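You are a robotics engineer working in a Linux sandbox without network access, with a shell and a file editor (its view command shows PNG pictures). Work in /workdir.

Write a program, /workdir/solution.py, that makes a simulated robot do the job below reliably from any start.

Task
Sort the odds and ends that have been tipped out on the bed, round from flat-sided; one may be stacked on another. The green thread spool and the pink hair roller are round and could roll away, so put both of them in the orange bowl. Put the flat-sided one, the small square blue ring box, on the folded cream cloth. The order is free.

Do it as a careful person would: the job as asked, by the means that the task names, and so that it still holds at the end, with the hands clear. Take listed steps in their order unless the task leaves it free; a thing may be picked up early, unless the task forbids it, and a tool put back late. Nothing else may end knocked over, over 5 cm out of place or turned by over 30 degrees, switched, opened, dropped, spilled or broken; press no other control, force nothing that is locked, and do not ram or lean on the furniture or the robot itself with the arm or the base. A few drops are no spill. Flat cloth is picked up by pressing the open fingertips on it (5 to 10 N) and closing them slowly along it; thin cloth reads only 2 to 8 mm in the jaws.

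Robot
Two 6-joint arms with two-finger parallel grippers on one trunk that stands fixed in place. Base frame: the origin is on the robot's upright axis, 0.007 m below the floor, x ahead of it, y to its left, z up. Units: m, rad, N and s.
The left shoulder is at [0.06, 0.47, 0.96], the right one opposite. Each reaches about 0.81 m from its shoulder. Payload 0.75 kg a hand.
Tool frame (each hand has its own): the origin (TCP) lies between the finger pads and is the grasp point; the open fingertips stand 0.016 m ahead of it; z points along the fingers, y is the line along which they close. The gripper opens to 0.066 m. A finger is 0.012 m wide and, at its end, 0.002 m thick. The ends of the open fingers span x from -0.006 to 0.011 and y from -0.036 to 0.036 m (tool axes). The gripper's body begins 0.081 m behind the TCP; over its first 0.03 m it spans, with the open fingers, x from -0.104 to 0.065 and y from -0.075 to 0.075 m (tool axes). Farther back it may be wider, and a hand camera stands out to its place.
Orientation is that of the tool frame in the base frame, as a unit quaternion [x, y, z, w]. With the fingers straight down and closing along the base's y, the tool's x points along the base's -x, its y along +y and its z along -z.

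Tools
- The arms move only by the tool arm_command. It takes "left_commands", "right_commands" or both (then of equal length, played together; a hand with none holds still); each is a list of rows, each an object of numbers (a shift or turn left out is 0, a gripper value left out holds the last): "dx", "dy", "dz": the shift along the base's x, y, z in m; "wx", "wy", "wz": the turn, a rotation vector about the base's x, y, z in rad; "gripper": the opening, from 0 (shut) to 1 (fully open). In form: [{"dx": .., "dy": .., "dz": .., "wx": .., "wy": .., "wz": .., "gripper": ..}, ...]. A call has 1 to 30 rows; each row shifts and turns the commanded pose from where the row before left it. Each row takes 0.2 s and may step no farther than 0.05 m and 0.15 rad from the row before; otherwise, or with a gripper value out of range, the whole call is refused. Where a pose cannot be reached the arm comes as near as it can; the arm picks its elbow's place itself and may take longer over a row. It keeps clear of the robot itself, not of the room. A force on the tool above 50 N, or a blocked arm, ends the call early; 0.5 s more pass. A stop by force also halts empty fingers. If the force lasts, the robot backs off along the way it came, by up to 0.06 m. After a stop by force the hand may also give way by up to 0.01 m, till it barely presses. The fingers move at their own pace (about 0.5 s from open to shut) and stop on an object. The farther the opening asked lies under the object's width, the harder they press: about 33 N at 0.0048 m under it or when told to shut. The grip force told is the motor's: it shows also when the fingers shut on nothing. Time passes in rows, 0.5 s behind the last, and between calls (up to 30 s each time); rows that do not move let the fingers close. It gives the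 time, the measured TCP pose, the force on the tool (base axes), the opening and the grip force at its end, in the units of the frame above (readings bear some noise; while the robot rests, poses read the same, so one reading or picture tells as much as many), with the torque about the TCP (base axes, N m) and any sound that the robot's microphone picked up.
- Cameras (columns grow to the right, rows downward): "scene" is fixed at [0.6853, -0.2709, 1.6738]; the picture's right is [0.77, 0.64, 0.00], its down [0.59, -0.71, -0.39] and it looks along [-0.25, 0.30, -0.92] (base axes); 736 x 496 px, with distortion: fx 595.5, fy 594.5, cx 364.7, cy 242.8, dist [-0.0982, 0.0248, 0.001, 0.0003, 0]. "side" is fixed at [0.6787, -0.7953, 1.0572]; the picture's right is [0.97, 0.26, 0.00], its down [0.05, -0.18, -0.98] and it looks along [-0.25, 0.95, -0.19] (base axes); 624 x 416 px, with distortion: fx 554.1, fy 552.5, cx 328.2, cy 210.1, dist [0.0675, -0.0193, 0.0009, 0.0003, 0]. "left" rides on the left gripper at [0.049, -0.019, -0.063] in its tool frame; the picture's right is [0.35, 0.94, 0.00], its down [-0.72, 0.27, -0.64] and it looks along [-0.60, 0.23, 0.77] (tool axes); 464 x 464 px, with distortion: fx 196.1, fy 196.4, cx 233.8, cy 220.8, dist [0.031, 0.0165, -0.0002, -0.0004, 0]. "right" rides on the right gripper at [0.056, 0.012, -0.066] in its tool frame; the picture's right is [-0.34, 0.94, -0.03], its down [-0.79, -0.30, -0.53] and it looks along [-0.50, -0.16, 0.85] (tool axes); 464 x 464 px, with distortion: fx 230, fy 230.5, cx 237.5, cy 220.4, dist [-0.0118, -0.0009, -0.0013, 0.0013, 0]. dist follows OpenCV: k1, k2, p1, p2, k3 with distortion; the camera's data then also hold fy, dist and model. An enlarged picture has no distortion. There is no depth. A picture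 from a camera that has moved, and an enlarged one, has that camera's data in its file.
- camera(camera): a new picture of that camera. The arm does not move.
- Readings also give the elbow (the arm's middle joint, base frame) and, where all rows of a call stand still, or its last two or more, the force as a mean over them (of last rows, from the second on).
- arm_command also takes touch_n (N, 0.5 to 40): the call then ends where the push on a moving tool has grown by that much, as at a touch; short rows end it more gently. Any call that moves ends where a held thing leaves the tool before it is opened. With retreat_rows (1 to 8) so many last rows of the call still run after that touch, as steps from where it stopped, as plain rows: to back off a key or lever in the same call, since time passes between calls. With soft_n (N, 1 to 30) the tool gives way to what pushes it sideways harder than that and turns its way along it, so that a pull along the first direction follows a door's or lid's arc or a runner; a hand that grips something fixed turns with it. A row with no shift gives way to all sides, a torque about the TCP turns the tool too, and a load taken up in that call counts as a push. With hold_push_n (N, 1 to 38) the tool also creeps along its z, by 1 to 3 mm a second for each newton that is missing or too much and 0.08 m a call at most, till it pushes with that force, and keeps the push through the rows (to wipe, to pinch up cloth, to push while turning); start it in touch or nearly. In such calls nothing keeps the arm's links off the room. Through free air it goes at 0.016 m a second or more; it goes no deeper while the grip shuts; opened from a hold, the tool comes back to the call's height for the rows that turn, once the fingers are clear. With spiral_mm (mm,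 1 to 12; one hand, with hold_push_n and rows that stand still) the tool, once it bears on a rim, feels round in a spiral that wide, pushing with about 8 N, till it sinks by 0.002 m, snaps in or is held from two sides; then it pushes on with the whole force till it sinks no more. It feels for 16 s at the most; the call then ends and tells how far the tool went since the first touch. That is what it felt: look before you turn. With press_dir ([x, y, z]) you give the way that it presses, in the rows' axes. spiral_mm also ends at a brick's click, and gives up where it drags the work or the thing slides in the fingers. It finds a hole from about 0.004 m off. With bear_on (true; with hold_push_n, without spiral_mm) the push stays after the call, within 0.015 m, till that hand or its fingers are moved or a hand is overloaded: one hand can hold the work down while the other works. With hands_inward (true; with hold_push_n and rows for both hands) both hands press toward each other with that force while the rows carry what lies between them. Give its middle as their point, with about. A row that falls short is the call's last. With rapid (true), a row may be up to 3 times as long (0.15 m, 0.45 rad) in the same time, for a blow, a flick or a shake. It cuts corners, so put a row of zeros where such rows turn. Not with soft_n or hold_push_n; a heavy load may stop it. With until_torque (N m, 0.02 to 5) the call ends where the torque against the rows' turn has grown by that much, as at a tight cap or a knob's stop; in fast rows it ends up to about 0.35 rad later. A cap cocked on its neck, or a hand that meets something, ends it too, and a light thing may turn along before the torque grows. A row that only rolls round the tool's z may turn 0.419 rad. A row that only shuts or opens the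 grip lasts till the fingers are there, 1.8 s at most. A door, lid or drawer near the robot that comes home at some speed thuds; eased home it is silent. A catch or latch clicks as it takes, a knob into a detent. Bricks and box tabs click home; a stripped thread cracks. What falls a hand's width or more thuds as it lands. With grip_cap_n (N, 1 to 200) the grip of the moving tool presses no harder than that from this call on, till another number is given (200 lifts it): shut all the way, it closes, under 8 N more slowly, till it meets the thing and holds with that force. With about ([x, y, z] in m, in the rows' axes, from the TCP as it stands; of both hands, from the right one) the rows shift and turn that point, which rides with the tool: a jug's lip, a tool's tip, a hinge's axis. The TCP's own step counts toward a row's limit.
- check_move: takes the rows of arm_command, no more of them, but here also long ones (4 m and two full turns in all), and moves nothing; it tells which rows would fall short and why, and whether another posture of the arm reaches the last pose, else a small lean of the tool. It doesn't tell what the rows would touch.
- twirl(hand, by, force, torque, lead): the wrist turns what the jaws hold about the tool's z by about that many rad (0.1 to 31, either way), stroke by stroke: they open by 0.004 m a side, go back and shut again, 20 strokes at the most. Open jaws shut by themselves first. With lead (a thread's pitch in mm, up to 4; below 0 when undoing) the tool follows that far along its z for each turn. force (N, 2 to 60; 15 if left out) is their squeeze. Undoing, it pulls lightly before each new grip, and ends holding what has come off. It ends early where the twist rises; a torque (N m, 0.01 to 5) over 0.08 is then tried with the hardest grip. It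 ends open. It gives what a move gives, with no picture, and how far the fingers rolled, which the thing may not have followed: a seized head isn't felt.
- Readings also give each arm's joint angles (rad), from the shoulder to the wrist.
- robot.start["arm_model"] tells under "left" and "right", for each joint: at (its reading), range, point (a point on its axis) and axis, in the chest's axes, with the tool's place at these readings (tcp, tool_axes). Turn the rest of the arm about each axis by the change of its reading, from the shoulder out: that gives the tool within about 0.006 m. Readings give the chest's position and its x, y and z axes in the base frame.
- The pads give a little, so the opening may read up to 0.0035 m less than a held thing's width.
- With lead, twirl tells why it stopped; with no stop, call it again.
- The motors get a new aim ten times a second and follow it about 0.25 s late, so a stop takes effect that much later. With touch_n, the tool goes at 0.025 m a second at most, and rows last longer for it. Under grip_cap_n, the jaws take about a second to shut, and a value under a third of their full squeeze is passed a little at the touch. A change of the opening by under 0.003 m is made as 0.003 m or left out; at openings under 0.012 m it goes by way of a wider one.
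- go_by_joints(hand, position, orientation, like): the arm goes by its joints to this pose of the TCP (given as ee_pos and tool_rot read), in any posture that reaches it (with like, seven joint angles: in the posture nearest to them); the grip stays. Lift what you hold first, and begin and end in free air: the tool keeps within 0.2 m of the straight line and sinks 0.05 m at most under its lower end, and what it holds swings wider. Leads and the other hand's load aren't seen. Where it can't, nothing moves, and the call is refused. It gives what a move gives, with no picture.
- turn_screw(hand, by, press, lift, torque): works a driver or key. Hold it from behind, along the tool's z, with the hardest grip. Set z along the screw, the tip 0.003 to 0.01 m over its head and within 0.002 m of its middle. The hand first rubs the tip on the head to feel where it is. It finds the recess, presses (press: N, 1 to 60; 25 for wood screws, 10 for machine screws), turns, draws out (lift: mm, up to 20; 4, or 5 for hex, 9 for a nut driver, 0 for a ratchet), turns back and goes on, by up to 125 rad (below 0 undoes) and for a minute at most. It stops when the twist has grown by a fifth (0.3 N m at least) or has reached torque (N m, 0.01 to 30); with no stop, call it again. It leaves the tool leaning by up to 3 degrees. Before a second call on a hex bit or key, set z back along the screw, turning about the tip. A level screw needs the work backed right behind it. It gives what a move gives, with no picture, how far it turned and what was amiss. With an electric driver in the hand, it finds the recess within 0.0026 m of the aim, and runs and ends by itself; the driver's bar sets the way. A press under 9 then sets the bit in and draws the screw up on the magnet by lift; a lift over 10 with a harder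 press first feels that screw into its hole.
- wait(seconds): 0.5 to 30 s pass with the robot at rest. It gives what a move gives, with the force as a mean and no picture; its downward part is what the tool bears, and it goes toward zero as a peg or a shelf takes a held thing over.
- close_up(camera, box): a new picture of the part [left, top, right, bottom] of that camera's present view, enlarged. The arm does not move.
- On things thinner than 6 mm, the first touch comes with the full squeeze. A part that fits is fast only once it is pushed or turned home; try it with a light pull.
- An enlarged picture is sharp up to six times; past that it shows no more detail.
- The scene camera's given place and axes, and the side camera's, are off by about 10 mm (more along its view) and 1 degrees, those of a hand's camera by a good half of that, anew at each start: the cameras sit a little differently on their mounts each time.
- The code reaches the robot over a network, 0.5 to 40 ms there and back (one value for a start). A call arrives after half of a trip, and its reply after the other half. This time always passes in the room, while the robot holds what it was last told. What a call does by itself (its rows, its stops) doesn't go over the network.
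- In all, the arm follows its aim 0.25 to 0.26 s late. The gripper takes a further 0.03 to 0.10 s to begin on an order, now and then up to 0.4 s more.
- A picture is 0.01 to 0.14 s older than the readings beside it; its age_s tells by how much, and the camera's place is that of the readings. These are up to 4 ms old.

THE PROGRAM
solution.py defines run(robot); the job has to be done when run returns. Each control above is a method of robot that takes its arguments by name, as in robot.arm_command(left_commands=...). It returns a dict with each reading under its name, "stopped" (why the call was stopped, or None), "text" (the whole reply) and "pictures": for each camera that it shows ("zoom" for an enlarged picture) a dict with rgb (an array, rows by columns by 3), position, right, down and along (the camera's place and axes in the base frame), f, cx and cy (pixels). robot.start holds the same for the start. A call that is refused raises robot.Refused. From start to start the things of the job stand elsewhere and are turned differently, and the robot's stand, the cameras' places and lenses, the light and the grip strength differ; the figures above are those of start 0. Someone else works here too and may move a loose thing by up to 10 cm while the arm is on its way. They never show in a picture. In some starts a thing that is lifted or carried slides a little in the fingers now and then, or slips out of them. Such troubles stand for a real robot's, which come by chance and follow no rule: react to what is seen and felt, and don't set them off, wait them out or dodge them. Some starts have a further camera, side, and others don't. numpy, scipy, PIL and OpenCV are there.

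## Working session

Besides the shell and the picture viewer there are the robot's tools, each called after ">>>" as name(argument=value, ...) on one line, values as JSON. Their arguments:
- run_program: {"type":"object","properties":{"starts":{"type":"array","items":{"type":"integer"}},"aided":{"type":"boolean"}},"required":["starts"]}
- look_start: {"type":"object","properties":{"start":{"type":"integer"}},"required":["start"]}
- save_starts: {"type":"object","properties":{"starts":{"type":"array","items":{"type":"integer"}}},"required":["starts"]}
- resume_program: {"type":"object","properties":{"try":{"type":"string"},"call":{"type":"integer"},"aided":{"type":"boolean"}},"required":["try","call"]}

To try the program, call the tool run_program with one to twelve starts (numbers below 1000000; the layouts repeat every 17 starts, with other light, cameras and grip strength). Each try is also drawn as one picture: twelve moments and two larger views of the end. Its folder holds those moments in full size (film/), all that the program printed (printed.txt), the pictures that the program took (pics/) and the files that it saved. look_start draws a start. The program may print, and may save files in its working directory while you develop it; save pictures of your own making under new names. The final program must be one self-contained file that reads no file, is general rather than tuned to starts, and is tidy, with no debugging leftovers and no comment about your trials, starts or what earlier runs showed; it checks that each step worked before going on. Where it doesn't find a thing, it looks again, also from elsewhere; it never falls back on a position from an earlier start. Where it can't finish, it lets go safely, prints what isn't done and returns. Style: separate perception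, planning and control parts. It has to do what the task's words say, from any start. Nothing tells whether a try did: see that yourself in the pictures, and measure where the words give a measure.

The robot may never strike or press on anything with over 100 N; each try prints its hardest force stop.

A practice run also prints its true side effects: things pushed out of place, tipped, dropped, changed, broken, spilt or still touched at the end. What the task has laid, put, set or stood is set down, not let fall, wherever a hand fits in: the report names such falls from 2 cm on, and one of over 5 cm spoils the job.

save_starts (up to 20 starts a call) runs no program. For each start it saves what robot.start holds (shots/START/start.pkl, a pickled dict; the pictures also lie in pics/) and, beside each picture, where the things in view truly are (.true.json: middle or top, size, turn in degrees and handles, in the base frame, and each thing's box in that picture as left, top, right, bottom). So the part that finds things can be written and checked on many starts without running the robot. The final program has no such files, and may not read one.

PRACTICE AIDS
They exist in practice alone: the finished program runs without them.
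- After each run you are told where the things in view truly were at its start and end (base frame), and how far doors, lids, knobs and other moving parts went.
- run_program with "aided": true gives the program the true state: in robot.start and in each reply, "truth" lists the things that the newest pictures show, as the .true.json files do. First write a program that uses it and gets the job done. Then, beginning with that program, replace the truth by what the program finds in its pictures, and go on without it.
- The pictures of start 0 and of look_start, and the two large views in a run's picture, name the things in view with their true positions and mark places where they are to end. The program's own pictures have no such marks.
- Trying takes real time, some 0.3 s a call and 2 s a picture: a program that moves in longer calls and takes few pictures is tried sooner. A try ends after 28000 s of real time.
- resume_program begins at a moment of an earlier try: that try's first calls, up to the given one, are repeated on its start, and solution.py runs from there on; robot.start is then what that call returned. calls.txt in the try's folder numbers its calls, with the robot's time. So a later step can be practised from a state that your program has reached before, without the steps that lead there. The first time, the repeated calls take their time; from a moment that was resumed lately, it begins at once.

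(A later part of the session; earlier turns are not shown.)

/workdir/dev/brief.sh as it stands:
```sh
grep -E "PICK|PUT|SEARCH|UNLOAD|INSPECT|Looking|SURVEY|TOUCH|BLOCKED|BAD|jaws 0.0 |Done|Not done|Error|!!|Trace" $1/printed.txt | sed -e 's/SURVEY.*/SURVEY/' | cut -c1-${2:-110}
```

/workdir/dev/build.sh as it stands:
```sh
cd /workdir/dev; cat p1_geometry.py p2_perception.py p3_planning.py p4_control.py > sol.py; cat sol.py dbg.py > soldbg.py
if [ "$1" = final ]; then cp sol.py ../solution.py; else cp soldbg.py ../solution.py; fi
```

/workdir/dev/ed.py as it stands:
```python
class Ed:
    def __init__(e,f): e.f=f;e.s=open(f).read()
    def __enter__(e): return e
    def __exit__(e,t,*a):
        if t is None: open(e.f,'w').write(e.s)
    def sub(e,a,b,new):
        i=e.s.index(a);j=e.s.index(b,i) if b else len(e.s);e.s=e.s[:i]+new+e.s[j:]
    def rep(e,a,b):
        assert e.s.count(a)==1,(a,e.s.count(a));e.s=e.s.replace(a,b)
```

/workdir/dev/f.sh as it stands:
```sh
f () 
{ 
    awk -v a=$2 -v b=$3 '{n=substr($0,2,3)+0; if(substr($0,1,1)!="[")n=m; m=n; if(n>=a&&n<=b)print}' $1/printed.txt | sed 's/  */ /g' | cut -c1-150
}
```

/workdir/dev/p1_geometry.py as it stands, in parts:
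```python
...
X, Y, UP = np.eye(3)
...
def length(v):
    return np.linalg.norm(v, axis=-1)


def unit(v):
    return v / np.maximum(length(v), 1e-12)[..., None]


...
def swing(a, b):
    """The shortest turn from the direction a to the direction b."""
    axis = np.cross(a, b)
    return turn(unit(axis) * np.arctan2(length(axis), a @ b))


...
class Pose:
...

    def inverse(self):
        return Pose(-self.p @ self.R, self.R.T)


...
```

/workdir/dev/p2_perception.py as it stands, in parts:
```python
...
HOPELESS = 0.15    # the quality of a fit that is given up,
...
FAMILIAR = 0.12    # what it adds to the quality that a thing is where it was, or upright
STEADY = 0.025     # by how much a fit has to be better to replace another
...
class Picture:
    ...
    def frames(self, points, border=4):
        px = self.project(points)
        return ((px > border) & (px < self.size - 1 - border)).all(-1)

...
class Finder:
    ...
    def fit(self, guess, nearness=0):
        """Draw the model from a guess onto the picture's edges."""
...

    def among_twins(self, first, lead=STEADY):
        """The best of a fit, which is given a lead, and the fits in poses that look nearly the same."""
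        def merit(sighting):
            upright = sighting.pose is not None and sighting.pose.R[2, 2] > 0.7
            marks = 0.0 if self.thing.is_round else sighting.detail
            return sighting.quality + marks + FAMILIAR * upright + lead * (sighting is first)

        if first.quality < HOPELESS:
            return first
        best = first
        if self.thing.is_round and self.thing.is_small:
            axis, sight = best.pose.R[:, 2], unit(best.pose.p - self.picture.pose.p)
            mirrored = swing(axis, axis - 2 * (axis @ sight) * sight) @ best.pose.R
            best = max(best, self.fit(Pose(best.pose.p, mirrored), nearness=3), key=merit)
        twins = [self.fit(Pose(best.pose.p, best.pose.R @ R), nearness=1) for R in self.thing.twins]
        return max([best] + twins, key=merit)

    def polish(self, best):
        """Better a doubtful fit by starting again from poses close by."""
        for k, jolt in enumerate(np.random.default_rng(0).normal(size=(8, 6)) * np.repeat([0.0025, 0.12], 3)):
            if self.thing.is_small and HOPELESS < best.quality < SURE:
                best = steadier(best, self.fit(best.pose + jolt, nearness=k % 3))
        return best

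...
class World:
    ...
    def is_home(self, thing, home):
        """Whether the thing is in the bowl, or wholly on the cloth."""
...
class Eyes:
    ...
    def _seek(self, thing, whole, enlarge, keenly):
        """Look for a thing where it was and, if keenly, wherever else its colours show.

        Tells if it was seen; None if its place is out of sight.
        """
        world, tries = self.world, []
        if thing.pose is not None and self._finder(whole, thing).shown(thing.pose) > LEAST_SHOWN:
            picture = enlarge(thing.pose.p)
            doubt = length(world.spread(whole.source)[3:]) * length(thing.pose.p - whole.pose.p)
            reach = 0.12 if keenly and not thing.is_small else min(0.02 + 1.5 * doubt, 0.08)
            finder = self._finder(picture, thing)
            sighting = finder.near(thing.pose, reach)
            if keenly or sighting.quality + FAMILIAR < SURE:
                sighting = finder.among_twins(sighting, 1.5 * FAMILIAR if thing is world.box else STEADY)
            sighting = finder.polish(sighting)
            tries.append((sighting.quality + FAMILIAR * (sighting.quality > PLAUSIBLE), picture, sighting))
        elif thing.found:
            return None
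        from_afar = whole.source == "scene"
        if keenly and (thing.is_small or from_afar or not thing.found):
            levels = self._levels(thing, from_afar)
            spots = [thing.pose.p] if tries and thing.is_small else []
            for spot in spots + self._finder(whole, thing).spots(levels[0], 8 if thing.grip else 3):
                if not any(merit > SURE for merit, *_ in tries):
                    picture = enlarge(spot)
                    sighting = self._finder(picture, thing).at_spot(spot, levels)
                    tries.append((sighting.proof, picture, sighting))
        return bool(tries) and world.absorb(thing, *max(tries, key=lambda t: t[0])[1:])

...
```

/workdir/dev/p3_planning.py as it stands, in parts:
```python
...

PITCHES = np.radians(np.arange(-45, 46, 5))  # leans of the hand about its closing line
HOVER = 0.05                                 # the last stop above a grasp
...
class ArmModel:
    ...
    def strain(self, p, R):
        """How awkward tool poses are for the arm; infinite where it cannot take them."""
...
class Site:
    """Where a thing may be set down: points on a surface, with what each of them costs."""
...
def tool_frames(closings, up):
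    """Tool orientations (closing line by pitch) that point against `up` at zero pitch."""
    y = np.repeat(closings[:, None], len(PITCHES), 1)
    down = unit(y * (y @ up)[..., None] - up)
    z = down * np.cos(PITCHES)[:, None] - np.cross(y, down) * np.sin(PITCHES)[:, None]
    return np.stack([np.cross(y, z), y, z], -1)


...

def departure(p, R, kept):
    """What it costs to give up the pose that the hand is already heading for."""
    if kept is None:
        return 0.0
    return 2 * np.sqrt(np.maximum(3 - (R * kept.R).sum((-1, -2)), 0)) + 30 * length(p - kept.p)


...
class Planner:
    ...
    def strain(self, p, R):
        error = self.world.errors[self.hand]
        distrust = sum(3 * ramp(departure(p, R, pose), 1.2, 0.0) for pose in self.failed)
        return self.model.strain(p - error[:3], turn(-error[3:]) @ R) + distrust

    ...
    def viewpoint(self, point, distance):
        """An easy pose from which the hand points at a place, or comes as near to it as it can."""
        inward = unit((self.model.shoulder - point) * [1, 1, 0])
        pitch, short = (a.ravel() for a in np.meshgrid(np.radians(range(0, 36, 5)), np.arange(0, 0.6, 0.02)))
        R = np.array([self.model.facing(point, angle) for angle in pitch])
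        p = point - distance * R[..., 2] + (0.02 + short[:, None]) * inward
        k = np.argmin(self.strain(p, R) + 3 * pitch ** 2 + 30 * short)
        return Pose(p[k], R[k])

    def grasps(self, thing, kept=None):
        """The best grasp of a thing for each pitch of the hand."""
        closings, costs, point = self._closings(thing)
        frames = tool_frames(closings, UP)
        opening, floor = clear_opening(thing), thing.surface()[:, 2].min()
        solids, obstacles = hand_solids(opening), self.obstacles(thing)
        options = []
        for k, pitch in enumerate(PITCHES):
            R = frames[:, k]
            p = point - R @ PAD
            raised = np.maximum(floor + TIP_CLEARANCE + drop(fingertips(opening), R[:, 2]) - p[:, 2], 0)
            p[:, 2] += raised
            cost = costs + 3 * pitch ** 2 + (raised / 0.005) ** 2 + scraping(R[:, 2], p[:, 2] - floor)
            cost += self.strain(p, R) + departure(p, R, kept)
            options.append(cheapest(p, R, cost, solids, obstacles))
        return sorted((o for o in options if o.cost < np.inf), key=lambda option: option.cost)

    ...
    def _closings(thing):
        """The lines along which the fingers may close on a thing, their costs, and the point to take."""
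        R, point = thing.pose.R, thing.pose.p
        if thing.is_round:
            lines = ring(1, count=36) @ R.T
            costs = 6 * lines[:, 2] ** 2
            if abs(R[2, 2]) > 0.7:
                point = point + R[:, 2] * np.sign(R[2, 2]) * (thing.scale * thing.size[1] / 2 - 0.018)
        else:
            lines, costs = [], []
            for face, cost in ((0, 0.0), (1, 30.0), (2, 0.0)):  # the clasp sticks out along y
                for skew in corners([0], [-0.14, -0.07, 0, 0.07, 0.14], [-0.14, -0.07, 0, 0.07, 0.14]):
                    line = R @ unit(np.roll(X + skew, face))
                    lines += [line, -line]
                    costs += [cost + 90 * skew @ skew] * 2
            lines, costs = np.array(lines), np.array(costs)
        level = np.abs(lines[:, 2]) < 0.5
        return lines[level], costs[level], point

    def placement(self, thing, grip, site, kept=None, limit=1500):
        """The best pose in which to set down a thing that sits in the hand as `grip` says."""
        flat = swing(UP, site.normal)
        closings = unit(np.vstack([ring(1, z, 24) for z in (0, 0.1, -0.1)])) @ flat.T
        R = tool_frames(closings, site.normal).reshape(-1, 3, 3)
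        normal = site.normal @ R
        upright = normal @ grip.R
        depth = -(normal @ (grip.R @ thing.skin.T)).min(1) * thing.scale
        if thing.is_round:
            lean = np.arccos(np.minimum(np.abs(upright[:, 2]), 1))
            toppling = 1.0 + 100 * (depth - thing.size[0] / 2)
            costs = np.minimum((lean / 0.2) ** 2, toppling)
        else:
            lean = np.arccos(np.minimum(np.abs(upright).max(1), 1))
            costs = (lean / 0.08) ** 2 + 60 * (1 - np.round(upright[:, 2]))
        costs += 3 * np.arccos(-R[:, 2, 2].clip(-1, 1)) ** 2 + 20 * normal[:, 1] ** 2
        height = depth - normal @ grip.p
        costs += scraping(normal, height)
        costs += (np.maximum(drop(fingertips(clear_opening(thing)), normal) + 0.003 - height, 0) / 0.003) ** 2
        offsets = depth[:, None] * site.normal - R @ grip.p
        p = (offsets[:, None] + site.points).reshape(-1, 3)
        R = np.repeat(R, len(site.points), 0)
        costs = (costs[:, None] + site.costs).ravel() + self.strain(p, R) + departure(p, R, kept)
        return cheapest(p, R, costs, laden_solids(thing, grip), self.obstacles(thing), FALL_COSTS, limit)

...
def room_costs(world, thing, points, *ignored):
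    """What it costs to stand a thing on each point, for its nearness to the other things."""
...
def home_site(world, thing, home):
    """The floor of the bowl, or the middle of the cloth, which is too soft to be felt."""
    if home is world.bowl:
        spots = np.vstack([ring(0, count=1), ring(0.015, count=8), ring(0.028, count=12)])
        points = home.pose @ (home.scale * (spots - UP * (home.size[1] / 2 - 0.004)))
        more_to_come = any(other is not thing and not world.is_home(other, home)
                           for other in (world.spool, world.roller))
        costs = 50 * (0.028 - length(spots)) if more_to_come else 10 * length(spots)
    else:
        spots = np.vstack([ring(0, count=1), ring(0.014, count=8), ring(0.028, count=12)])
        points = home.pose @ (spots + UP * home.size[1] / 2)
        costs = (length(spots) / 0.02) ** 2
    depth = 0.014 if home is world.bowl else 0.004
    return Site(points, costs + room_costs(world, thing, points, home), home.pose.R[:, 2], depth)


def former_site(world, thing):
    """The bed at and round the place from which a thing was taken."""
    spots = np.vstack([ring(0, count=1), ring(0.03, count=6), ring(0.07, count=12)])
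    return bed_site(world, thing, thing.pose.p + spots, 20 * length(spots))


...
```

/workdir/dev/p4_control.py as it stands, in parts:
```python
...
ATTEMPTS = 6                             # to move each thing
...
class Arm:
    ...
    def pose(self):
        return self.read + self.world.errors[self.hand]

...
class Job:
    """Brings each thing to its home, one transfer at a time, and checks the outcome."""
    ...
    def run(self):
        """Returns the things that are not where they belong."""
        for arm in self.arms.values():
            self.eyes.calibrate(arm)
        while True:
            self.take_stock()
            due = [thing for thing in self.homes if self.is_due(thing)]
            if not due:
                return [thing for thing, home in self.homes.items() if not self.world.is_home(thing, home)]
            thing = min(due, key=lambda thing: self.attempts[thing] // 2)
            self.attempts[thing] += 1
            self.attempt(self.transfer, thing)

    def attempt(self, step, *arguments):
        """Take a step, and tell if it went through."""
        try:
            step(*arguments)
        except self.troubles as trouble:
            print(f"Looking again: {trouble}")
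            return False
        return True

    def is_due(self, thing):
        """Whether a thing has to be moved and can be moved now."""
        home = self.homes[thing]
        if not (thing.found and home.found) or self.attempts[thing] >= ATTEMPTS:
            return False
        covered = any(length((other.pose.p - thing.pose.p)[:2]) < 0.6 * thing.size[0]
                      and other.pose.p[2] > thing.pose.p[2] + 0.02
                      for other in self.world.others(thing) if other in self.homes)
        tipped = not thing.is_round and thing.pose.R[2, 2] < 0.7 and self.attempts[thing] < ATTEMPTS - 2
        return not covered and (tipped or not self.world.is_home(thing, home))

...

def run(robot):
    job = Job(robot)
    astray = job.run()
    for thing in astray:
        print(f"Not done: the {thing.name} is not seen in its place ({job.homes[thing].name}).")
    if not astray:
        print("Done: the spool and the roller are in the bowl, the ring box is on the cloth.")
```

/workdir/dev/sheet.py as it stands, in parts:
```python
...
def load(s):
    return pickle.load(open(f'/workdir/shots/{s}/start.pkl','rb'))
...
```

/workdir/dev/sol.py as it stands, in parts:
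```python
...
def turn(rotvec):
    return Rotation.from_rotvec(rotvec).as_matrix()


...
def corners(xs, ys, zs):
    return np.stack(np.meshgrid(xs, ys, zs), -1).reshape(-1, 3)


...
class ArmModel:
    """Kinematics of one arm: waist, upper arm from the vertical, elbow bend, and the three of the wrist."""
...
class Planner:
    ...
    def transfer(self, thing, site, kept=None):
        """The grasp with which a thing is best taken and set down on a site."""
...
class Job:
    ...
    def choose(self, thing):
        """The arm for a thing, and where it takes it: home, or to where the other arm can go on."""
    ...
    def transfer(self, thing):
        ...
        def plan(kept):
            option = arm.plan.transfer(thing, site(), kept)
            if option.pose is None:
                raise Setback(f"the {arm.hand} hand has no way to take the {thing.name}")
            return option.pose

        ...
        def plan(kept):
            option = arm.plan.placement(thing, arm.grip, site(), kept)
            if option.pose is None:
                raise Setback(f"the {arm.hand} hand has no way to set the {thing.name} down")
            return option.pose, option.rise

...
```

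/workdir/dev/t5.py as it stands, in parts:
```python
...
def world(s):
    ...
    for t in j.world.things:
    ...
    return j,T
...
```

```bash
cd /workdir/dev; cat > /tmp/e4.py <<'EOF'
from ed import Ed
with Ed('p1_geometry.py') as e:
    e.rep('''    def inverse(self):
''','''    def is_upright(self):
        return self.R[2, 2] > 0.7

    def inverse(self):
''')
with Ed('p2_perception.py') as e:
    e.sub('''    def among_twins(''','''    def polish(''','''    def among_twins(self, first):
        """The best of a fit and the fits in poses that look nearly the same."""
        thing, best = self.thing, first

        def merit(sighting):
            upright = sighting.pose is not None and sighting.pose.is_upright()
            marks = 0.0 if thing.is_round else sighting.detail
            return sighting.quality + marks + FAMILIAR * upright + STEADY * (sighting is first)

        if first.quality < HOPELESS:
            return first
        if thing.is_round and thing.is_small:
            axis, sight = best.pose.R[:, 2], unit(best.pose.p - self.picture.pose.p)
            mirrored = swing(axis, axis - 2 * (axis @ sight) * sight) @ best.pose.R
            best = max(best, self.fit(Pose(best.pose.p, mirrored), nearness=3), key=merit)
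        twins = [Pose(best.pose.p, best.pose.R @ R) for R in thing.twins]
        if thing.found and not thing.is_round:  # a flat-sided thing does not turn over by itself
            twins = filter(Pose.is_upright, twins)
        return max([best] + [self.fit(twin, nearness=1) for twin in twins], key=merit)

''')
    e.rep('''finder.among_twins(sighting, 1.5 * FAMILIAR if thing is world.box else STEADY)''','''finder.among_twins(sighting)''')
with Ed('p4_control.py') as e:
    e.rep('''        tipped = not thing.is_round and thing.pose.R[2, 2] < 0.7 and self.attempts[thing] < ATTEMPTS - 2
''','''        tipped = not (thing.is_round or thing.pose.is_upright()) and self.attempts[thing] < ATTEMPTS - 2
''')
    e.rep('''        """Returns the things that are not where they belong."""
''','''        """Returns what is left undone."""
''')
    e.rep('''                return [thing for thing, home in self.homes.items() if not self.world.is_home(thing, home)]
''','''                return list(self.shortcomings())
''')
    e.rep('''    def attempt(self, step''','''    def shortcomings(self):
        for thing, home in self.homes.items():
            if not self.world.is_home(thing, home):
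                yield f"the {thing.name} is not seen in its place ({home.name})"
            elif not (thing.is_round or thing.pose.is_upright()):
                yield f"the {thing.name} is not the right way up"

    def attempt(self, step''')
    e.sub('''def run(robot):
    job''',None,'''def run(robot):
    shortcomings = Job(robot).run()
    for shortcoming in shortcomings:
        print(f"Not done: {shortcoming}.")
    if not shortcomings:
        print("Done: the spool and the roller are in the bowl, the ring box is on the cloth.")
''')
with Ed('p3_planning.py') as e:
    e.sub('''    depth = 0.014 if home is world.bowl''','''def former_site''','''    return Site(points, costs + room_costs(world, thing, points, home), normal, depth)


''')
    e.rep('''        costs = 50 * (0.028 - length(spots)) if more_to_come else 10 * length(spots)
''','''        costs = 50 * (0.028 - length(spots)) if more_to_come else 10 * length(spots)
        normal, depth = home.pose.R[:, 2], 0.014
''')
    e.rep('''        costs = (length(spots) / 0.02) ** 2
''','''        costs = (length(spots) / 0.02) ** 2
        normal, depth = unit(2 * home.pose.R[:, 2] + UP), 0.004
''')
EOF
PYTHONPATH=. python /tmp/e4.py && sh build.sh && (OMP_NUM_THREADS=1 python rp.py 007_start11 0 175| grep -E "g box|Err" | sed 's/  */ /g' | cut -c1-120 | tail -16)
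```

```text
[112 0.0] see left ng box q0.81 p 423,-79,734 z -7,-0,100 s0.99 err 1,2,-3 
[114 0.0] see left ng box q0.82 p 423,-79,734 z -7,-1,100 s0.98 err 2,2,-2 
[119 0.0] see left ng box q0.60 p 423,-79,735 z -7,0,100 s0.98 err 2,2,-2 
[143 0.0] see left ng box q0.71 p 465,110,750 z 69,70,-20 s0.98 err -9,-9,-3 MOVED 
[146 0.0] see scene ng box q0.77 p 467,112,745 z 71,71,-3 s0.98 err -7,-6,-9 
[152 0.0] see left ng box q0.85 p 468,113,743 z 70,71,1 s0.98 err -6,-6,-11 
[154 0.0] see left ng box q0.64 p 465,109,758 z 11,15,98 s0.98 err -5,-6,-4 MOVED 
[156 0.0] MISS ring box [0.47, 0.52, 0.52, 0.45, 0.52, 0.45]
[158 0.0] see left ng box q0.63 p 465,110,757 z 10,15,98 s0.98 err -5,-4,-4 
[160 0.0] see left ng box q0.45 p 465,110,755 z 15,23,96 s0.98 err -5,-4,-6 
[162 0.0] see left ng box q0.66 p 465,109,755 z 13,21,97 s0.98 err -5,-6,-6 
[164 0.0] MISS ring box [0.47, 0.54, 0.54, 0.51, 0.51, 0.45, 0.38]
[166 0.0] see left ng box q0.67 p 465,109,755 z 12,21,97 s0.98 err -5,-6,-6 
[168 0.0] MISS ring box [0.47, 0.54, 0.52, 0.54, 0.46, 0.45]
[170 0.0] see left ng box q0.67 p 465,108,756 z 12,20,97 s0.98 err -5,-6,-6 
[173 0.0] MISS ring box [0.42, 0.42, 0.41, 0.41]
```

```bash
cd /workdir/dev; cat > /tmp/e5.py <<'EOF'
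from ed import Ed
with Ed('p2_perception.py') as e:
    e.rep('''        if thing.found and not thing.is_round:  # a flat-sided thing does not turn over by itself
''','''        settled = thing.found and (first.pose.is_upright() or first.detail > -0.15)
        if settled and not thing.is_round:  # a flat-sided thing does not turn over by itself
''')
EOF
PYTHONPATH=. python /tmp/e5.py && sh build.sh && (OMP_NUM_THREADS=1 python rp.py 007_start11 0 175| grep -E "g box|Err" | sed 's/  */ /g' | cut -c1-120 | tail -13)
```

```text
[143 0.0] see left ng box q0.71 p 465,110,750 z 69,70,-20 s0.98 err -9,-9,-3 MOVED 
[146 0.0] see scene ng box q0.93 p 469,110,699 z -71,-70,0 s0.98 err 6,3,-55 MOVED BAD
[152 0.0] see left ng box q0.71 p 468,109,748 z -70,-69,21 s0.98 err 4,1,-8 MOVED 
[154 0.0] see left ng box q0.94 p 468,109,752 z -70,-68,21 s0.98 err 4,1,-3 
[156 0.0] see left ng box q0.75 p 467,109,752 z -71,-70,11 s0.98 err 3,1,-3 
[158 0.0] see left ng box q0.93 p 468,109,754 z -71,-70,12 s0.98 err 4,2,-0 
[160 0.0] see left ng box q0.87 p 467,110,754 z -71,-69,11 s0.98 err 4,2,-1 
[162 0.0] see left ng box q0.93 p 467,109,755 z -71,-69,13 s0.98 err 4,1,-0 
[164 0.0] see left ng box q0.75 p 467,109,754 z -71,-70,8 s0.98 err 4,2,-1 
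[166 0.0] see left ng box q0.94 p 468,110,755 z -71,-69,9 s0.98 err 4,2,1 
[168 0.0] see left ng box q0.77 p 468,110,755 z -71,-69,8 s0.98 err 4,2,0 
[170 0.0] see left ng box q0.95 p 468,109,756 z -71,-69,10 s0.98 err 5,2,1 
[173 0.0] see scene ng box q0.83 p 470,110,754 z -71,-70,7 s0.97 err 6,3,-1 
```

>>> run_program(starts=[11,17,19,3,23,9,13,14,15,16], aided=true)

```text
start 11: the program ran to its end; ended at 190 s after 151 calls; force stops 0; side effects: none; picture: runs/008_start11/film.png
truly, at the start (base frame, m): thread spool middle [0.423, -0.082, 0.784], turned 1.0 degrees; drip bowl middle [0.452, -0.314, 0.739], turned -1.0 degrees; hair roller middle [0.377, -0.143, 0.742], turned 88.0 degrees; ring box middle [0.422, -0.081, 0.729], turned -1.0 degrees; polishing cloth middle [0.464, 0.108, 0.72], turned -1.0 degrees; ring box lid middle [0.421, -0.081, 0.749], turned to -0.0 degrees (shut 0.0, open 100.0); cork middle [0.489, -0.171, 0.714], turned -40.0 degrees
truly, at the end (base frame, m): thread spool middle [0.426, -0.312, 0.724], turned -43.0 degrees; drip bowl middle [0.452, -0.314, 0.739], turned -1.0 degrees; hair roller middle [0.481, -0.331, 0.729], turned 16.0 degrees; ring box middle [0.463, 0.111, 0.738], turned -31.0 degrees; polishing cloth middle [0.456, 0.111, 0.719], turned 0.0 degrees
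truly, parts that move: ring box lid turns from 0 (shut) to 100 (open) degrees: -0 at the start, -0 to -0 on the way, -0 at the end

start 17: the program ran to its end; ended at 257 s after 225 calls; force stops 0; side effects: none; picture: runs/008_start17/film.png
truly, at the start (base frame, m): thread spool middle [0.55, 0.019, 0.785], turned 6.0 degrees; drip bowl middle [0.607, -0.213, 0.74], turned 3.0 degrees; hair roller middle [0.549, -0.043, 0.744], turned -41.0 degrees; ring box middle [0.552, 0.02, 0.729], turned 3.0 degrees; polishing cloth middle [0.577, 0.212, 0.72], turned 3.0 degrees; ring box lid middle [0.55, 0.019, 0.749], turned to -0.0 degrees (shut 0.0, open 100.0)
truly, at the end (base frame, m): thread spool middle [0.605, -0.24, 0.709], turned -53.0 degrees; drip bowl middle [0.607, -0.213, 0.74], turned 3.0 degrees; hair roller middle [0.606, -0.187, 0.73], turned -26.0 degrees; ring box middle [0.575, 0.21, 0.738], turned 31.0 degrees; polishing cloth middle [0.577, 0.212, 0.72], turned 3.0 degrees
truly, parts that move: ring box lid turns from 0 (shut) to 100 (open) degrees: -0 at the start, -0 to -0 on the way, -0 at the end

start 19: the program ran to its end; ended at 186 s after 140 calls; force stops 0; side effects: none; picture: runs/008_start19/film.png
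truly, at the start (base frame, m): thread spool middle [0.417, -0.137, 0.787], turned -4.0 degrees; drip bowl middle [0.423, -0.369, 0.742], turned -14.0 degrees; hair roller middle [0.45, -0.2, 0.746], turned 95.0 degrees; ring box middle [0.419, -0.138, 0.732], turned -7.0 degrees; polishing cloth middle [0.478, 0.047, 0.723], turned -7.0 degrees; ring box lid middle [0.418, -0.138, 0.752], turned to -0.0 degrees (shut 0.0, open 100.0); cork middle [0.509, -0.253, 0.718], turned -44.0 degrees
truly, at the end (base frame, m): thread spool middle [0.407, -0.393, 0.725], turned 17.0 degrees; drip bowl middle [0.425, -0.368, 0.742], turned -14.0 degrees; hair roller middle [0.427, -0.335, 0.733], turned -72.0 degrees; ring box middle [0.469, 0.039, 0.74], turned -31.0 degrees; polishing cloth middle [0.477, 0.047, 0.723], turned -6.0 degrees
truly, parts that move: ring box lid turns from 0 (shut) to 100 (open) degrees: -0 at the start, -0 to -0 on the way, -0 at the end

start 3: the program ran to its end; ended at 181 s after 142 calls; force stops 0; side effects: none; picture: runs/008_start3/film.png
truly, at the start (base frame, m): thread spool middle [0.397, -0.135, 0.781], turned -4.0 degrees; drip bowl middle [0.413, -0.369, 0.736], turned -15.0 degrees; hair roller middle [0.361, -0.213, 0.738], turned -106.0 degrees; ring box middle [0.398, -0.135, 0.725], turned -6.0 degrees; polishing cloth middle [0.453, 0.05, 0.717], turned -6.0 degrees; ring box lid middle [0.397, -0.136, 0.746], turned to -0.0 degrees (shut 0.0, open 100.0); cork middle [0.499, -0.224, 0.713], turned 31.0 degrees
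truly, at the end (base frame, m): thread spool middle [0.383, -0.386, 0.718], turned -20.0 degrees; drip bowl middle [0.413, -0.369, 0.736], turned -15.0 degrees; hair roller middle [0.421, -0.361, 0.726], turned -156.0 degrees; ring box middle [0.46, 0.046, 0.736], turned -30.0 degrees; polishing cloth middle [0.453, 0.05, 0.717], turned -6.0 degrees
truly, parts that move: ring box lid turns from 0 (shut) to 100 (open) degrees: -0 at the start, -0 to -0 on the way, -0 at the end

start 23: the program ran to its end; ended at 193 s after 157 calls; force stops 0; side effects: none; picture: runs/008_start23/film.png
truly, at the start (base frame, m): thread spool middle [0.479, -0.133, 0.783], turned -2.0 degrees; drip bowl middle [0.512, -0.37, 0.738], turned -2.0 degrees; hair roller middle [0.446, -0.228, 0.738], turned -39.0 degrees; ring box middle [0.48, -0.133, 0.728], turned -2.0 degrees; polishing cloth middle [0.525, 0.055, 0.719], turned -2.0 degrees; ring box lid middle [0.479, -0.134, 0.748], turned to -0.0 degrees (shut 0.0, open 100.0)
truly, at the end (base frame, m): thread spool middle [0.477, -0.39, 0.72], turned -33.0 degrees; drip bowl middle [0.513, -0.37, 0.738], turned -2.0 degrees; hair roller middle [0.525, -0.372, 0.728], turned -45.0 degrees; ring box middle [0.514, 0.046, 0.736], turned -44.0 degrees; polishing cloth middle [0.525, 0.055, 0.719], turned -2.0 degrees
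truly, parts that move: ring box lid turns from 0 (shut) to 100 (open) degrees: -0 at the start, -0 to -0 on the way, -0 at the end

start 9: the program ran to its end; ended at 187 s after 146 calls; force stops 0; side effects: none; picture: runs/008_start9/film.png
truly, at the start (base frame, m): thread spool middle [0.471, -0.118, 0.786], turned 2.0 degrees; drip bowl middle [0.499, -0.348, 0.741], turned -2.0 degrees; hair roller middle [0.489, -0.195, 0.744], turned -119.0 degrees; ring box middle [0.471, -0.117, 0.731], turned 0.0 degrees; polishing cloth middle [0.509, 0.073, 0.722], turned 0.0 degrees; cork middle [0.569, -0.219, 0.717], turned -1.0 degrees; ring box lid middle [0.47, -0.118, 0.751], turned to -0.0 degrees (shut 0.0, open 100.0)
truly, at the end (base frame, m): thread spool middle [0.473, -0.364, 0.724], turned -67.0 degrees; drip bowl middle [0.499, -0.348, 0.741], turned -2.0 degrees; hair roller middle [0.536, -0.344, 0.733], turned -142.0 degrees; ring box middle [0.483, 0.048, 0.737], turned -46.0 degrees; polishing cloth middle [0.509, 0.073, 0.722], turned 0.0 degrees
truly, parts that move: ring box lid turns from 0 (shut) to 100 (open) degrees: -0 at the start, -0 to -0 on the way, -0 at the end

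start 13: the program ran to its end; ended at 175 s after 145 calls; force stops 0; side effects: none; picture: runs/008_start13/film.png
truly, at the start (base frame, m): thread spool middle [0.459, -0.067, 0.784], turned 0.0 degrees; drip bowl middle [0.485, -0.294, 0.738], turned -11.0 degrees; hair roller middle [0.466, -0.141, 0.742], turned -159.0 degrees; ring box middle [0.459, -0.066, 0.728], turned -1.0 degrees; polishing cloth middle [0.501, 0.123, 0.719], turned -1.0 degrees; ring box lid middle [0.458, -0.067, 0.748], turned to -0.0 degrees (shut 0.0, open 100.0); cork middle [0.573, -0.165, 0.715], turned 34.0 degrees
truly, at the end (base frame, m): thread spool middle [0.451, -0.317, 0.72], turned -77.0 degrees; drip bowl middle [0.486, -0.294, 0.738], turned -11.0 degrees; hair roller middle [0.504, -0.291, 0.729], turned -173.0 degrees; ring box middle [0.504, 0.119, 0.738], turned 58.0 degrees; polishing cloth middle [0.501, 0.123, 0.719], turned -1.0 degrees
truly, parts that move: ring box lid turns from 0 (shut) to 100 (open) degrees: -0 at the start, -0 to -0 on the way, -0 at the end

start 14: the program ran to its end; ended at 195 s after 153 calls; force stops 0; side effects: none; picture: runs/008_start14/film.png
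truly, at the start (base frame, m): thread spool middle [0.411, -0.105, 0.785], turned 9.0 degrees; drip bowl middle [0.481, -0.333, 0.74], turned 7.0 degrees; hair roller middle [0.425, -0.183, 0.743], turned 177.0 degrees; ring box middle [0.412, -0.104, 0.729], turned 7.0 degrees; polishing cloth middle [0.436, 0.094, 0.721], turned 10.0 degrees; ring box lid middle [0.411, -0.105, 0.75], turned to -0.0 degrees (shut 0.0, open 100.0); cork middle [0.513, -0.214, 0.715], turned 52.0 degrees
truly, at the end (base frame, m): thread spool middle [0.45, -0.354, 0.723], turned 49.0 degrees; drip bowl middle [0.481, -0.333, 0.74], turned 7.0 degrees; hair roller middle [0.494, -0.32, 0.731], turned 152.0 degrees; ring box middle [0.426, 0.08, 0.738], turned -31.0 degrees; polishing cloth middle [0.435, 0.094, 0.721], turned 10.0 degrees
truly, parts that move: ring box lid turns from 0 (shut) to 100 (open) degrees: -0 at the start, -0 to -0 on the way, -0 at the end

start 15: the program ran to its end; ended at 195 s after 151 calls; force stops 0; side effects: none; picture: runs/008_start15/film.png
truly, at the start (base frame, m): thread spool middle [0.486, -0.052, 0.781], turned 8.0 degrees; drip bowl middle [0.548, -0.282, 0.735], turned 7.0 degrees; hair roller middle [0.47, -0.129, 0.738], turned -55.0 degrees; ring box middle [0.486, -0.052, 0.725], turned 6.0 degrees; polishing cloth middle [0.502, 0.141, 0.716], turned 6.0 degrees; ring box lid middle [0.485, -0.052, 0.745], turned to -0.0 degrees (shut 0.0, open 100.0); cork middle [0.603, -0.126, 0.712], turned 26.0 degrees
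truly, at the end (base frame, m): thread spool middle [0.524, -0.296, 0.719], turned -104.0 degrees; drip bowl middle [0.554, -0.28, 0.736], turned 7.0 degrees; hair roller middle [0.579, -0.295, 0.725], turned -122.0 degrees; ring box middle [0.497, 0.137, 0.734], turned -32.0 degrees; polishing cloth middle [0.501, 0.143, 0.716], turned 6.0 degrees
truly, parts that move: ring box lid turns from 0 (shut) to 100 (open) degrees: -0 at the start, -0 to -0 on the way, -0 at the end

start 16: the program ran to its end; ended at 182 s after 146 calls; force stops 0; side effects: none; picture: runs/008_start16/film.png
truly, at the start (base frame, m): thread spool middle [0.428, -0.036, 0.768], turned 5.0 degrees; drip bowl middle [0.492, -0.261, 0.723], turned 16.0 degrees; hair roller middle [0.414, -0.122, 0.725], turned 118.0 degrees; ring box middle [0.43, -0.036, 0.712], turned 5.0 degrees; polishing cloth middle [0.451, 0.156, 0.704], turned 5.0 degrees; ring box lid middle [0.429, -0.037, 0.732], turned to -0.0 degrees (shut 0.0, open 100.0); cork middle [0.546, -0.122, 0.699], turned -30.0 degrees
truly, at the end (base frame, m): thread spool middle [0.469, -0.273, 0.707], turned 90.0 degrees; drip bowl middle [0.492, -0.261, 0.723], turned 16.0 degrees; hair roller middle [0.523, -0.264, 0.714], turned 86.0 degrees; ring box middle [0.451, 0.155, 0.722], turned 31.0 degrees; polishing cloth middle [0.451, 0.156, 0.704], turned 5.0 degrees
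truly, parts that move: ring box lid turns from 0 (shut) to 100 (open) degrees: -0 at the start, -0 to -0 on the way, -0 at the end
```

```bash
cd /workdir; cat > dev/odd.sh <<'EOF'
for d in /workdir/runs/$1_start*; do echo "$(basename $d): $(grep -E "Looking|BLOCKED|SEARCH|Not done|Error|!!|Done" $d/printed.txt | sed 's/  */ /g' | cut -c1-70 | sed 's/Done: the.*/Done/' | tr '\n' ';') picks $(grep -c PICK $d/printed.txt) bad $(grep -c BAD $d/printed.txt) miss $(grep MISS $d/printed.txt | grep -vc cork)"; done
EOF
sh dev/odd.sh 008; sh dev/brief.sh runs/008_start17
```

```text
008_start11: Done; picks 3 bad 0 miss 0
008_start13: Done; picks 3 bad 3 miss 0
008_start14: Looking again: the cloth is not where it was;Done; picks 3 bad 3 miss 3
008_start15: Done; picks 3 bad 3 miss 0
008_start16: Done; picks 3 bad 4 miss 0
008_start17: Looking again: the hair roller has touched down too early;Looking again: the left hand has no way to take the ring box;Done; picks 5 bad 1 miss 1
008_start19: Done; picks 3 bad 1 miss 0
008_start23: Looking again: the cloth is not where it was;Done; picks 3 bad 4 miss 3
008_start3: Done; picks 3 bad 3 miss 2
008_start9: Done; picks 3 bad 10 miss 1
[ 10   7.2]    see scene cloth  q0.69 p 584,238,754 z -1,2,100 s1.00 err 7,26,34 MOVED BAD
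[ 13   7.2] SURVEY
[ 15  21.7] INSPECT right bowl
[ 19  26.0] PICK right thread spool 
[ 32  44.1]   jaws 0.0 0.0257 23.6
[ 33  45.5] PUT right bowl  
[ 53  65.5] TOUCHED True -1,0,17 load at 631,-202,734 axis 23,-11,97 tilt 19
[ 64  77.2] SURVEY
[ 64  77.2] INSPECT right bowl
[ 64  77.2] PICK right hair roller 
[ 75 100.2]   jaws 0.0 0.0257 24.8
[ 76 101.5] PUT right bowl  
[ 91 116.2] TOUCHED True 0,4,31 load at 590,-176,748 axis -8,2,100 tilt 25
Looking again: the hair roller has touched down too early
[ 97 120.5] SURVEY
[ 97 120.5] PUT right bowl  
[118 140.0] TOUCHED True 1,1,14 load at 604,-175,731 axis 3,-9,100 tilt 27
[129 154.8] SURVEY
[131 159.5] INSPECT left cloth
[136 163.8] PICK left ring box 
Looking again: the left hand has no way to take the ring box
[153 182.3] SURVEY
[153 182.3] PICK right ring box 
[164 197.1]   jaws 0.0 0.0546 24.1
[165 198.4] PUT right   
[179 209.7] TOUCHED True -0,2,21 load at 559,24,737 axis -2,-5,100 tilt 40
[189 219.4] SURVEY
[189 219.4] INSPECT left cloth
[189 219.4] PICK left ring box 
[200 234.5]   jaws 0.0 0.049 23.8
[201 235.9] PUT left cloth  
[215 246.6] TOUCHED False -0,0,2 load at 573,216,747 axis -5,-9,99 tilt 26
[225 255.4] SURVEY
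Done: the spool and the roller are in the bowl, the ring box is on the cloth.
```

```bash
cd /workdir; . dev/f.sh; f runs/008_start17 129 166 | grep -vE "glance|bowl|cloth  q|cloth q|spool|roller" | cut -c1-125
```

```text
[129 154.8] see scene cork q0.93 p 633,-62,712 z -4,1,100 s0.97 err -5,10,-3 
[129 154.8] SURVEY [-0.5 -7. -7.9 -0.4 0.4 0.2] cpu 1.5
[129 154.8] plan right ring box inf cpu 0.0
[129 154.8] plan right ring box 49.5 tilt 45 q [ 52. 80. 36. -46. 33. 77.] cpu 0.0
[129 154.8] plan left ring box 3.8 tilt 26 q [-38. 77. 33. -19. 49. 60.] cpu 0.2
[130 159.5] move l 416,148,933 short 0,-0,4 Fz -3.1 trim 1,-0,-1 o 0.066
[131 159.5] cal left True [(0.97, array([ 55. , -16.8, -74.8])), (0.95, array([ 54.9, -17. , -74.8]))]
[131 159.5] INSPECT left cloth
[132 161.8] move l 556,231,925 short 1,-1,3 Fz -5.6 trim 2,-1,1 o 0.066
[133 161.8] see left ng box q0.95 p 547,27,733 z -6,-0,100 s0.99 err -5,7,-4 
[134 163.1] move l 557,228,850 short 0,1,0 Fz 5.8 trim 2,-1,2 o 0.066
[135 163.8] move l 557,228,834 short -1,-1,0 Fz 6.0 trim 1,-1,2 o 0.066
[136 163.8] PICK left ring box 
[136 163.8] jaws 0.066 0.066 0.1
[136 163.8] plan left ring box 4.1 tilt 26 q [-38. 78. 31. -18. 50. 59.] cpu 0.2
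[137 165.1] move l 559,230,850 short -1,-1,1 Fz -8.9 trim 1,-2,2 o 0.066
[138 168.4] move l 528,59,865 short 1,-0,1 Fz 0.3 trim 1,-2,3 o 0.066
[139 168.4] see left ng box q0.82 p 547,24,734 z -6,-0,100 s0.99 err -5,4,-2 
[139 168.4] see left cork q0.96 p 634,-67,713 z -4,2,100 s0.96 err -4,5,-2 
[139 168.4] plan left ring box 4.5 tilt 26 q [-38. 79. 30. -18. 50. 59.] cpu 0.1
[140 170.7] move l 539,24,794 short 1,-0,2 Fz 4.3 trim 2,-2,5 o 0.066
[141 170.7] see left ng box q0.85 p 567,-2,735 z 1,-6,100 s0.99 err -4,5,-1 MOVED 
[141 170.7] plan left ring box 17.1 tilt 46 q [-36. 79. 37. -48. 35. 82.] cpu 0.0
[142 172.1] move l 538,24,851 short -2,2,-0 Fz -7.3 trim 1,-1,5 o 0.066
[143 173.8] move l 541,54,850 short 0,-0,2 Fz -6.6 trim 1,-1,6 o 0.066
[144 173.8] see left ng box q0.77 p 567,-2,734 z 1,-6,100 s0.99 err -5,5,-1 
[144 173.8] see left cork q0.90 p 634,-68,713 z -4,2,100 s0.96 err -4,4,-2 
[144 173.8] plan left ring box 15.4 tilt 46 q [-36. 79. 37. -49. 34. 81.] cpu 0.0
[145 176.1] move l 558,-1,793 short 3,-1,-1 Fz 5.6 trim 3,-1,5 o 0.066
[146 176.1] see left ng box q0.70 p 567,-2,734 z 1,-5,100 s0.99 err -5,4,-1 
[146 176.1] plan left ring box inf cpu 0.0
Looking again: the left hand has no way to take the ring box
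[146 176.1] jaws 0.066 0.066 0.1
[147 177.8] move l 556,1,896 short -3,1,1 Fz -8.6 trim 1,-1,6 o 0.066
[148 182.3] move l 310,470,1050 short -1,1,-12 Fz 2.3 trim -0,0,-4 o 0.066
[148 182.3] jaws 0.066 0.066 0.1
[151 182.3] see scene ng box q0.94 p 567,-2,735 z 2,-6,100 s0.99 err -4,4,-1 
[153 182.3] see scene cork q0.93 p 634,-68,714 z -4,2,100 s0.96 err -4,4,-1 
[153 182.3] SURVEY [ -1.2 -9.2 -12.9 -0.7 0.3 0.2] cpu 1.5
[153 182.3] plan right ring box inf cpu 0.2
[153 182.3] plan right ring box 45.3 tilt 41 q [ 48. 78. 37. -35. 33. 65.] cpu 0.1
[153 182.3] plan left ring box inf cpu 0.0
[153 182.3] PICK right ring box 
[153 182.3] jaws 0.066 0.066 0.1
[153 182.3] plan right ring box 45.3 tilt 41 q [ 48. 78. 37. -35. 33. 65.] cpu 0.1
[154 188.4] move r 517,-27,855 short 3,1,8 Fz 4.3 trim 2,1,1 o 0.066
[155 188.4] see right ng box q0.84 p 567,-1,736 z 2,-6,100 s0.99 err -4,6,1 
[155 188.4] see right cork q0.93 p 634,-67,715 z -4,2,100 s0.96 err -4,5,-0 
[155 188.4] plan right ring box 44.8 tilt 41 q [ 49. 80. 33. -37. 37. 69.] cpu 0.1
[156 190.8] move r 566,-9,795 short 1,3,5 Fz 6.1 trim 3,4,5 o 0.066
[157 191.5] move r 566,-9,795 short -1,-1,-2 Fz -6.5 trim 2,3,4 o 0.066
[158 191.5] see right ng box q0.78 p 567,-1,736 z 1,-6,100 s0.99 err -4,5,1 
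[158 191.5] see right cork q0.90 p 634,-67,716 z -4,2,100 s0.96 err -4,5,1 
[158 191.5] plan right ring box 44.5 tilt 41 q [ 49. 80. 33. -37. 38. 69.] cpu 0.1
[159 192.8] move r 567,-6,783 short 1,0,0 Fz 5.8 trim 2,3,4 o 0.066
[160 193.8] move r 567,-4,771 short 2,2,2 Fz 6.9 trim 3,3,4 o 0.066
[161 194.7] move r 566,-3,758 short 2,2,3 Fz 7.5 trim 3,4,4 o 0.066
[162 195.6] move r 565,-2,746 short 1,-0,2 Fz 7.6 trim 4,4,4 o 0.066
[163 195.6] see right ng box q0.65 p 567,-0,736 z 2,-7,100 s0.99 err -4,6,1 
[164 197.1] jaws 0.0 0.0546 24.1
[165 198.4] move r 563,-2,771 short 0,-1,3 Fz -11.2 trim 4,3,6 o 0.0546
[165 198.4] PUT right 
[166 198.4] grip q0.62 2,3,10 -68,7,-73 was 2,0,10 -66,0,-75
[166 198.4] place 10.1 558,17,745 rise 0.0 gap 99 q [ 46. 77. 39. -14. 25. 29.] cpu 0.0
```

```bash
cd /workdir/dev; cat t4.py; python - <<'EOF'
import pickle
for run in ('008_start17',):
    L,_=pickle.load(open(f'/workdir/runs/{run}/log.pkl','rb'))
    for n in (139,141):
        print([ (t['name'],t['centre'],{k:v for k,v in t.items() if k not in('name','centre')}) for t in L[n][2]['truth'] if t['name']=='ring box'])
import sol as S
m=S.ArmModel(L[0][2],'left');print(m.shoulder,m.upper,m.fore,m.hand,m.most_lean)
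print(L[0][2]['arm_model']['left']['range'])
EOF
```

```text
# survey + planning on the saved start pictures (close-ups faked by cropping)
import sys
from sheet import *
import soldbg as S
class Fake:
    Refused=RuntimeError
    def __init__(s,d): s.start=d
    def camera(s,camera): return {'pictures':{camera:s.start['pictures'][camera]}}
    def close_up(s,camera,box):
        p=s.start['pictures'][camera];k=3;im=cv2.resize(p['rgb'][box[1]:box[3],box[0]:box[2]],None,fx=k,fy=k,interpolation=cv2.INTER_CUBIC)
        return {'pictures':{'zoom':dict(p,rgb=im,f=p['f']*k,fy=p['fy']*k,cx=(p['cx']-box[0]+.5)*k-.5,cy=(p['cy']-box[1]+.5)*k-.5)}}
if __name__=='__main__':
  for s in map(int,sys.argv[1:]):
    print('==',s);S._S['truth']=truth(s);j=S.Job(Fake(load(s)));j.eyes.survey()
    for t in j.homes:
        if t.found and j.homes[t].found:
            try:a,h,_=j.choose(t);print(t.name,a.hand,h and h.name)
            except S.Setback as e:print(e)
        t.found=False
[('ring box', [0.552, 0.02, 0.729], {'size': [0.05, 0.05, 0.025], 'yaw': 3.0, 'tilt': 4, 'foot_top_z': [0.715, 0.743]})]
[('ring box', [0.571, -0.006, 0.728], {'size': [0.05, 0.05, 0.025], 'yaw': 2.0, 'tilt': 4, 'foot_top_z': [0.714, 0.743]})]
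[0.060147 0.470094 0.9601  ] 0.3058961591652822 0.29996636627158935 0.19971915281233418 1.4177371304137756
[[-3.05433, 3.05433], [-1.81514, 1.22173], [0.0, 0.0], [0.03491, 3.10669], [-3.05433, 3.05433], [-1.8326, 2.19911], [-3.05433, 3.05433]]
```

```bash
cd /workdir/dev; cat > t15.py <<'EOF'
# reach map for a moved thing
import sys,pickle,time
import numpy as np
import sol as S
L,_=pickle.load(open('/workdir/runs/008_start17/log.pkl','rb'))
class F:
    Refused=RuntimeError;start=L[0][2]
j=S.Job(F);w=j.world
def put(t,p,R=np.eye(3)): t.pose=S.Pose(np.array(p,float),R);t.found=True
put(w.bowl,[.55,-.28,.74]);put(w.cloth,[.53,.21,.712])
for name,t,R,z in (('box',w.box,S.turn(S.UP*np.pi/2),.73),('box-',w.box,np.eye(3),.73),('roller',w.roller,np.eye(3),.738),('lying',w.roller,S.turn(S.Y*np.pi/2),.724),('lyingY',w.roller,S.turn(S.X*np.pi/2),.724)):
    if len(sys.argv)>1 and name not in sys.argv: continue
    for y in (0.04,0,-.05,-.1):
        row=[];t0=time.time()
        for x in (.27,.33,.5,.55,.57,.59,.61,.63,.65,.67):
            put(t,[x,y,z],R);way=j.choose(t)
            if way is None: row.append('   -  ')
            else:
                a,h,site=way;row.append(f"{a.hand[0]}{'H' if h else 'r'}{a.plan.transfer(t,site()).cost:4.0f}")
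        print(f"{name:7s}{y:6.2f}",*row,f"{(time.time()-t0)/10:.1f}s")
    t.found=False
    if t is w.box: t.pose=S.Pose(np.array([.55,0,.73]),R)
EOF
OMP_NUM_THREADS=1 python t15.py
```

```text
box      0.04 lH   0 lH   0 lH   1 lH   4 lH   6 lH   8 lH  14    -      -      -   0.3s
box      0.00 lH   0 lH   0 lH   4 lH   8 lH  15    -      -      -      -      -   0.3s
box     -0.05 lH   0 lH   1 rr   5 rr   5 rr   6 rr   8 rr  11    -      -      -   0.5s
box     -0.10 lH   2 lH   5 rr   5 rr   5 rr   5 rr   5 rr   6 rr   7 rr  11    -   0.8s
box-     0.04 lH   0 lH   0 lH   1 lH   5 lH   8 lH  15 lH  44    -      -      -   0.3s
box-     0.00 lH   0 lH   0 lH   3 lH   9 lH  45    -      -      -      -      -   0.3s
box-    -0.05 lH   0 lH   0 lH   8 rr   6 rr   8 rr  12 rr  41    -      -      -   0.5s
box-    -0.10 lH   0 lH   1 rr   6 rr   7 rr   8 rr  11 rr  17 rr  37 rr  41    -   0.7s
roller   0.04 rH   1 rH   1 rH   3 rH   6 lr   4 lr   5 lr   6 lr   7    -      -   1.6s
roller   0.00 rH   1 rH   1 rH   1 rH   3 rH   5 rH   7    -      -      -      -   1.8s
roller  -0.05 rH   1 rH   1 rH   1 rH   1 rH   2 rH   3 rH   5 rH   7    -      -   2.0s
roller  -0.10 rH   1 rH   1 rH   1 rH   1 rH   1 rH   1 rH   2 rH   3 rH   5 rH  11 2.4s
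lying    0.04 rH   8 rH   8 lr   8 lr   9 lr  11 lr  12 lr  16    -      -      -   2.9s
lying    0.00 rH   8 rH   8 rH  11 rH  15 rH  18 rH  24    -      -      -      -   3.9s
lying   -0.05 rH   8 rH   8 rH   9 rH  10 rH  11 rH  13 rH  15 rH  20    -      -   5.1s
lying   -0.10 rH   8 rH   8 rH   8 rH   9 rH   9 rH   9 rH  10 rH  13 rH  15 rH  26 5.7s
lyingY   0.04 rH   8 rH   8 lr   8 lr  11 lr  12 lr  16 lr  21    -      -      -   2.5s
lyingY   0.00 rH   8 rH   8 rH  10 rH  15 rH  18 rH  24    -      -      -      -   4.8s
lyingY  -0.05 rH   8 rH   8 rH   9 rH  11 rH  14 rH  17 rH  22 rH  24    -      -   5.1s
lyingY  -0.10 rH   8 rH   8 rH   8 rH  10 rH  12 rH  14 rH  17 rH  21 rH  23    -   5.4s
```

```bash
cd /workdir/dev; cat > /tmp/e6.py <<'EOF'
from ed import Ed
with Ed('p3_planning.py') as e:
    e.rep('np.arange(-45, 46, 5)','np.arange(-65, 66, 5)')
    e.rep('''def departure(''','''def slanting(R):
    """What it costs that the fingers do not point straight down."""
    tilt = np.arccos(-R[..., 2, 2].clip(-1, 1))
    return 3 * tilt ** 2 + 20 * np.maximum(tilt - 0.8, 0)


def departure(''')
    e.rep('''        for k, pitch in enumerate(PITCHES):
            R = frames[:, k]
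''','''        for R in tool_frames(closings, UP).swapaxes(0, 1):
''')
    e.rep('''        frames = tool_frames(closings, UP)
''','')
    e.rep('cost = costs + 3 * pitch ** 2 + (raised','cost = costs + slanting(R) + (raised')
    e.rep('costs += 3 * np.arccos(-R[:, 2, 2].clip(-1, 1)) ** 2 + 20','costs += slanting(R) + 20')
    e.rep('self.strain(p, R) + 3 * pitch ** 2 + 30 * short','self.strain(p, R) + slanting(R) + 30 * short')
    e.sub('''            lines, costs = [], []
''','''        level = np.abs(lines''','''            skews = corners([0], *[np.linspace(-0.28, 0.28, 9)] * 2)
            skews = skews[length(skews) < 0.3]
            lines = np.vstack([side * unit(np.roll(X + skews, face, 1)) for side in (1, -1) for face in range(3)])
            costs = np.tile(90 * length(skews) ** 2, 6) + 30 * np.abs(lines[:, 1]).round()  # the clasp is along y
            lines = lines @ R.T
''')
EOF
PYTHONPATH=. python /tmp/e6.py && sh build.sh && OMP_NUM_THREADS=1 python t15.py box box- roller
```

```text
box      0.04 lH   0 lH   0 lH   1 lH   4 lH   6 lH   8 lH  13 lH  28    -      -   0.6s
box      0.00 lH   0 lH   0 lH   4 lH   8 lH  13 lH  28    -      -      -      -   0.7s
box     -0.05 lH   0 lH   1 rr   5 rr   5 rr   6 rr   8 rr  11 rr  19    -      -   1.0s
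box     -0.10 lH   2 lH   5 rr   5 rr   5 rr   5 rr   5 rr   6 rr   7 rr  11 rr  22 1.4s
box-     0.04 lH   0 lH   0 lH   1 lH   5 lH   8 lH  12 lH  43 lH  58    -      -   0.5s
box-     0.00 lH   0 lH   0 lH   3 lH   9 lH  15 lH  58    -      -      -      -   0.6s
box-    -0.05 lH   0 lH   0 lH   8 rr   6 rr   8 rr  12 rr  18 rr  49    -      -   0.8s
box-    -0.10 lH   0 lH   1 rr   6 rr   7 rr   8 rr  11 rr  15 rr  22 rr  41 rr  52 1.3s
roller   0.04 rH   1 rH   1 rH   3 rH   6 lr   4 lr   5 lr   6 lr   7    -      -   2.1s
roller   0.00 rH   1 rH   1 rH   1 rH   3 rH   5 rH   7 rH  14    -      -      -   2.1s
roller  -0.05 rH   1 rH   1 rH   1 rH   1 rH   2 rH   3 rH   5 rH   7 rH  14    -   2.5s
roller  -0.10 rH   1 rH   1 rH   1 rH   1 rH   1 rH   1 rH   2 rH   3 rH   5 rH  11 2.7s
```

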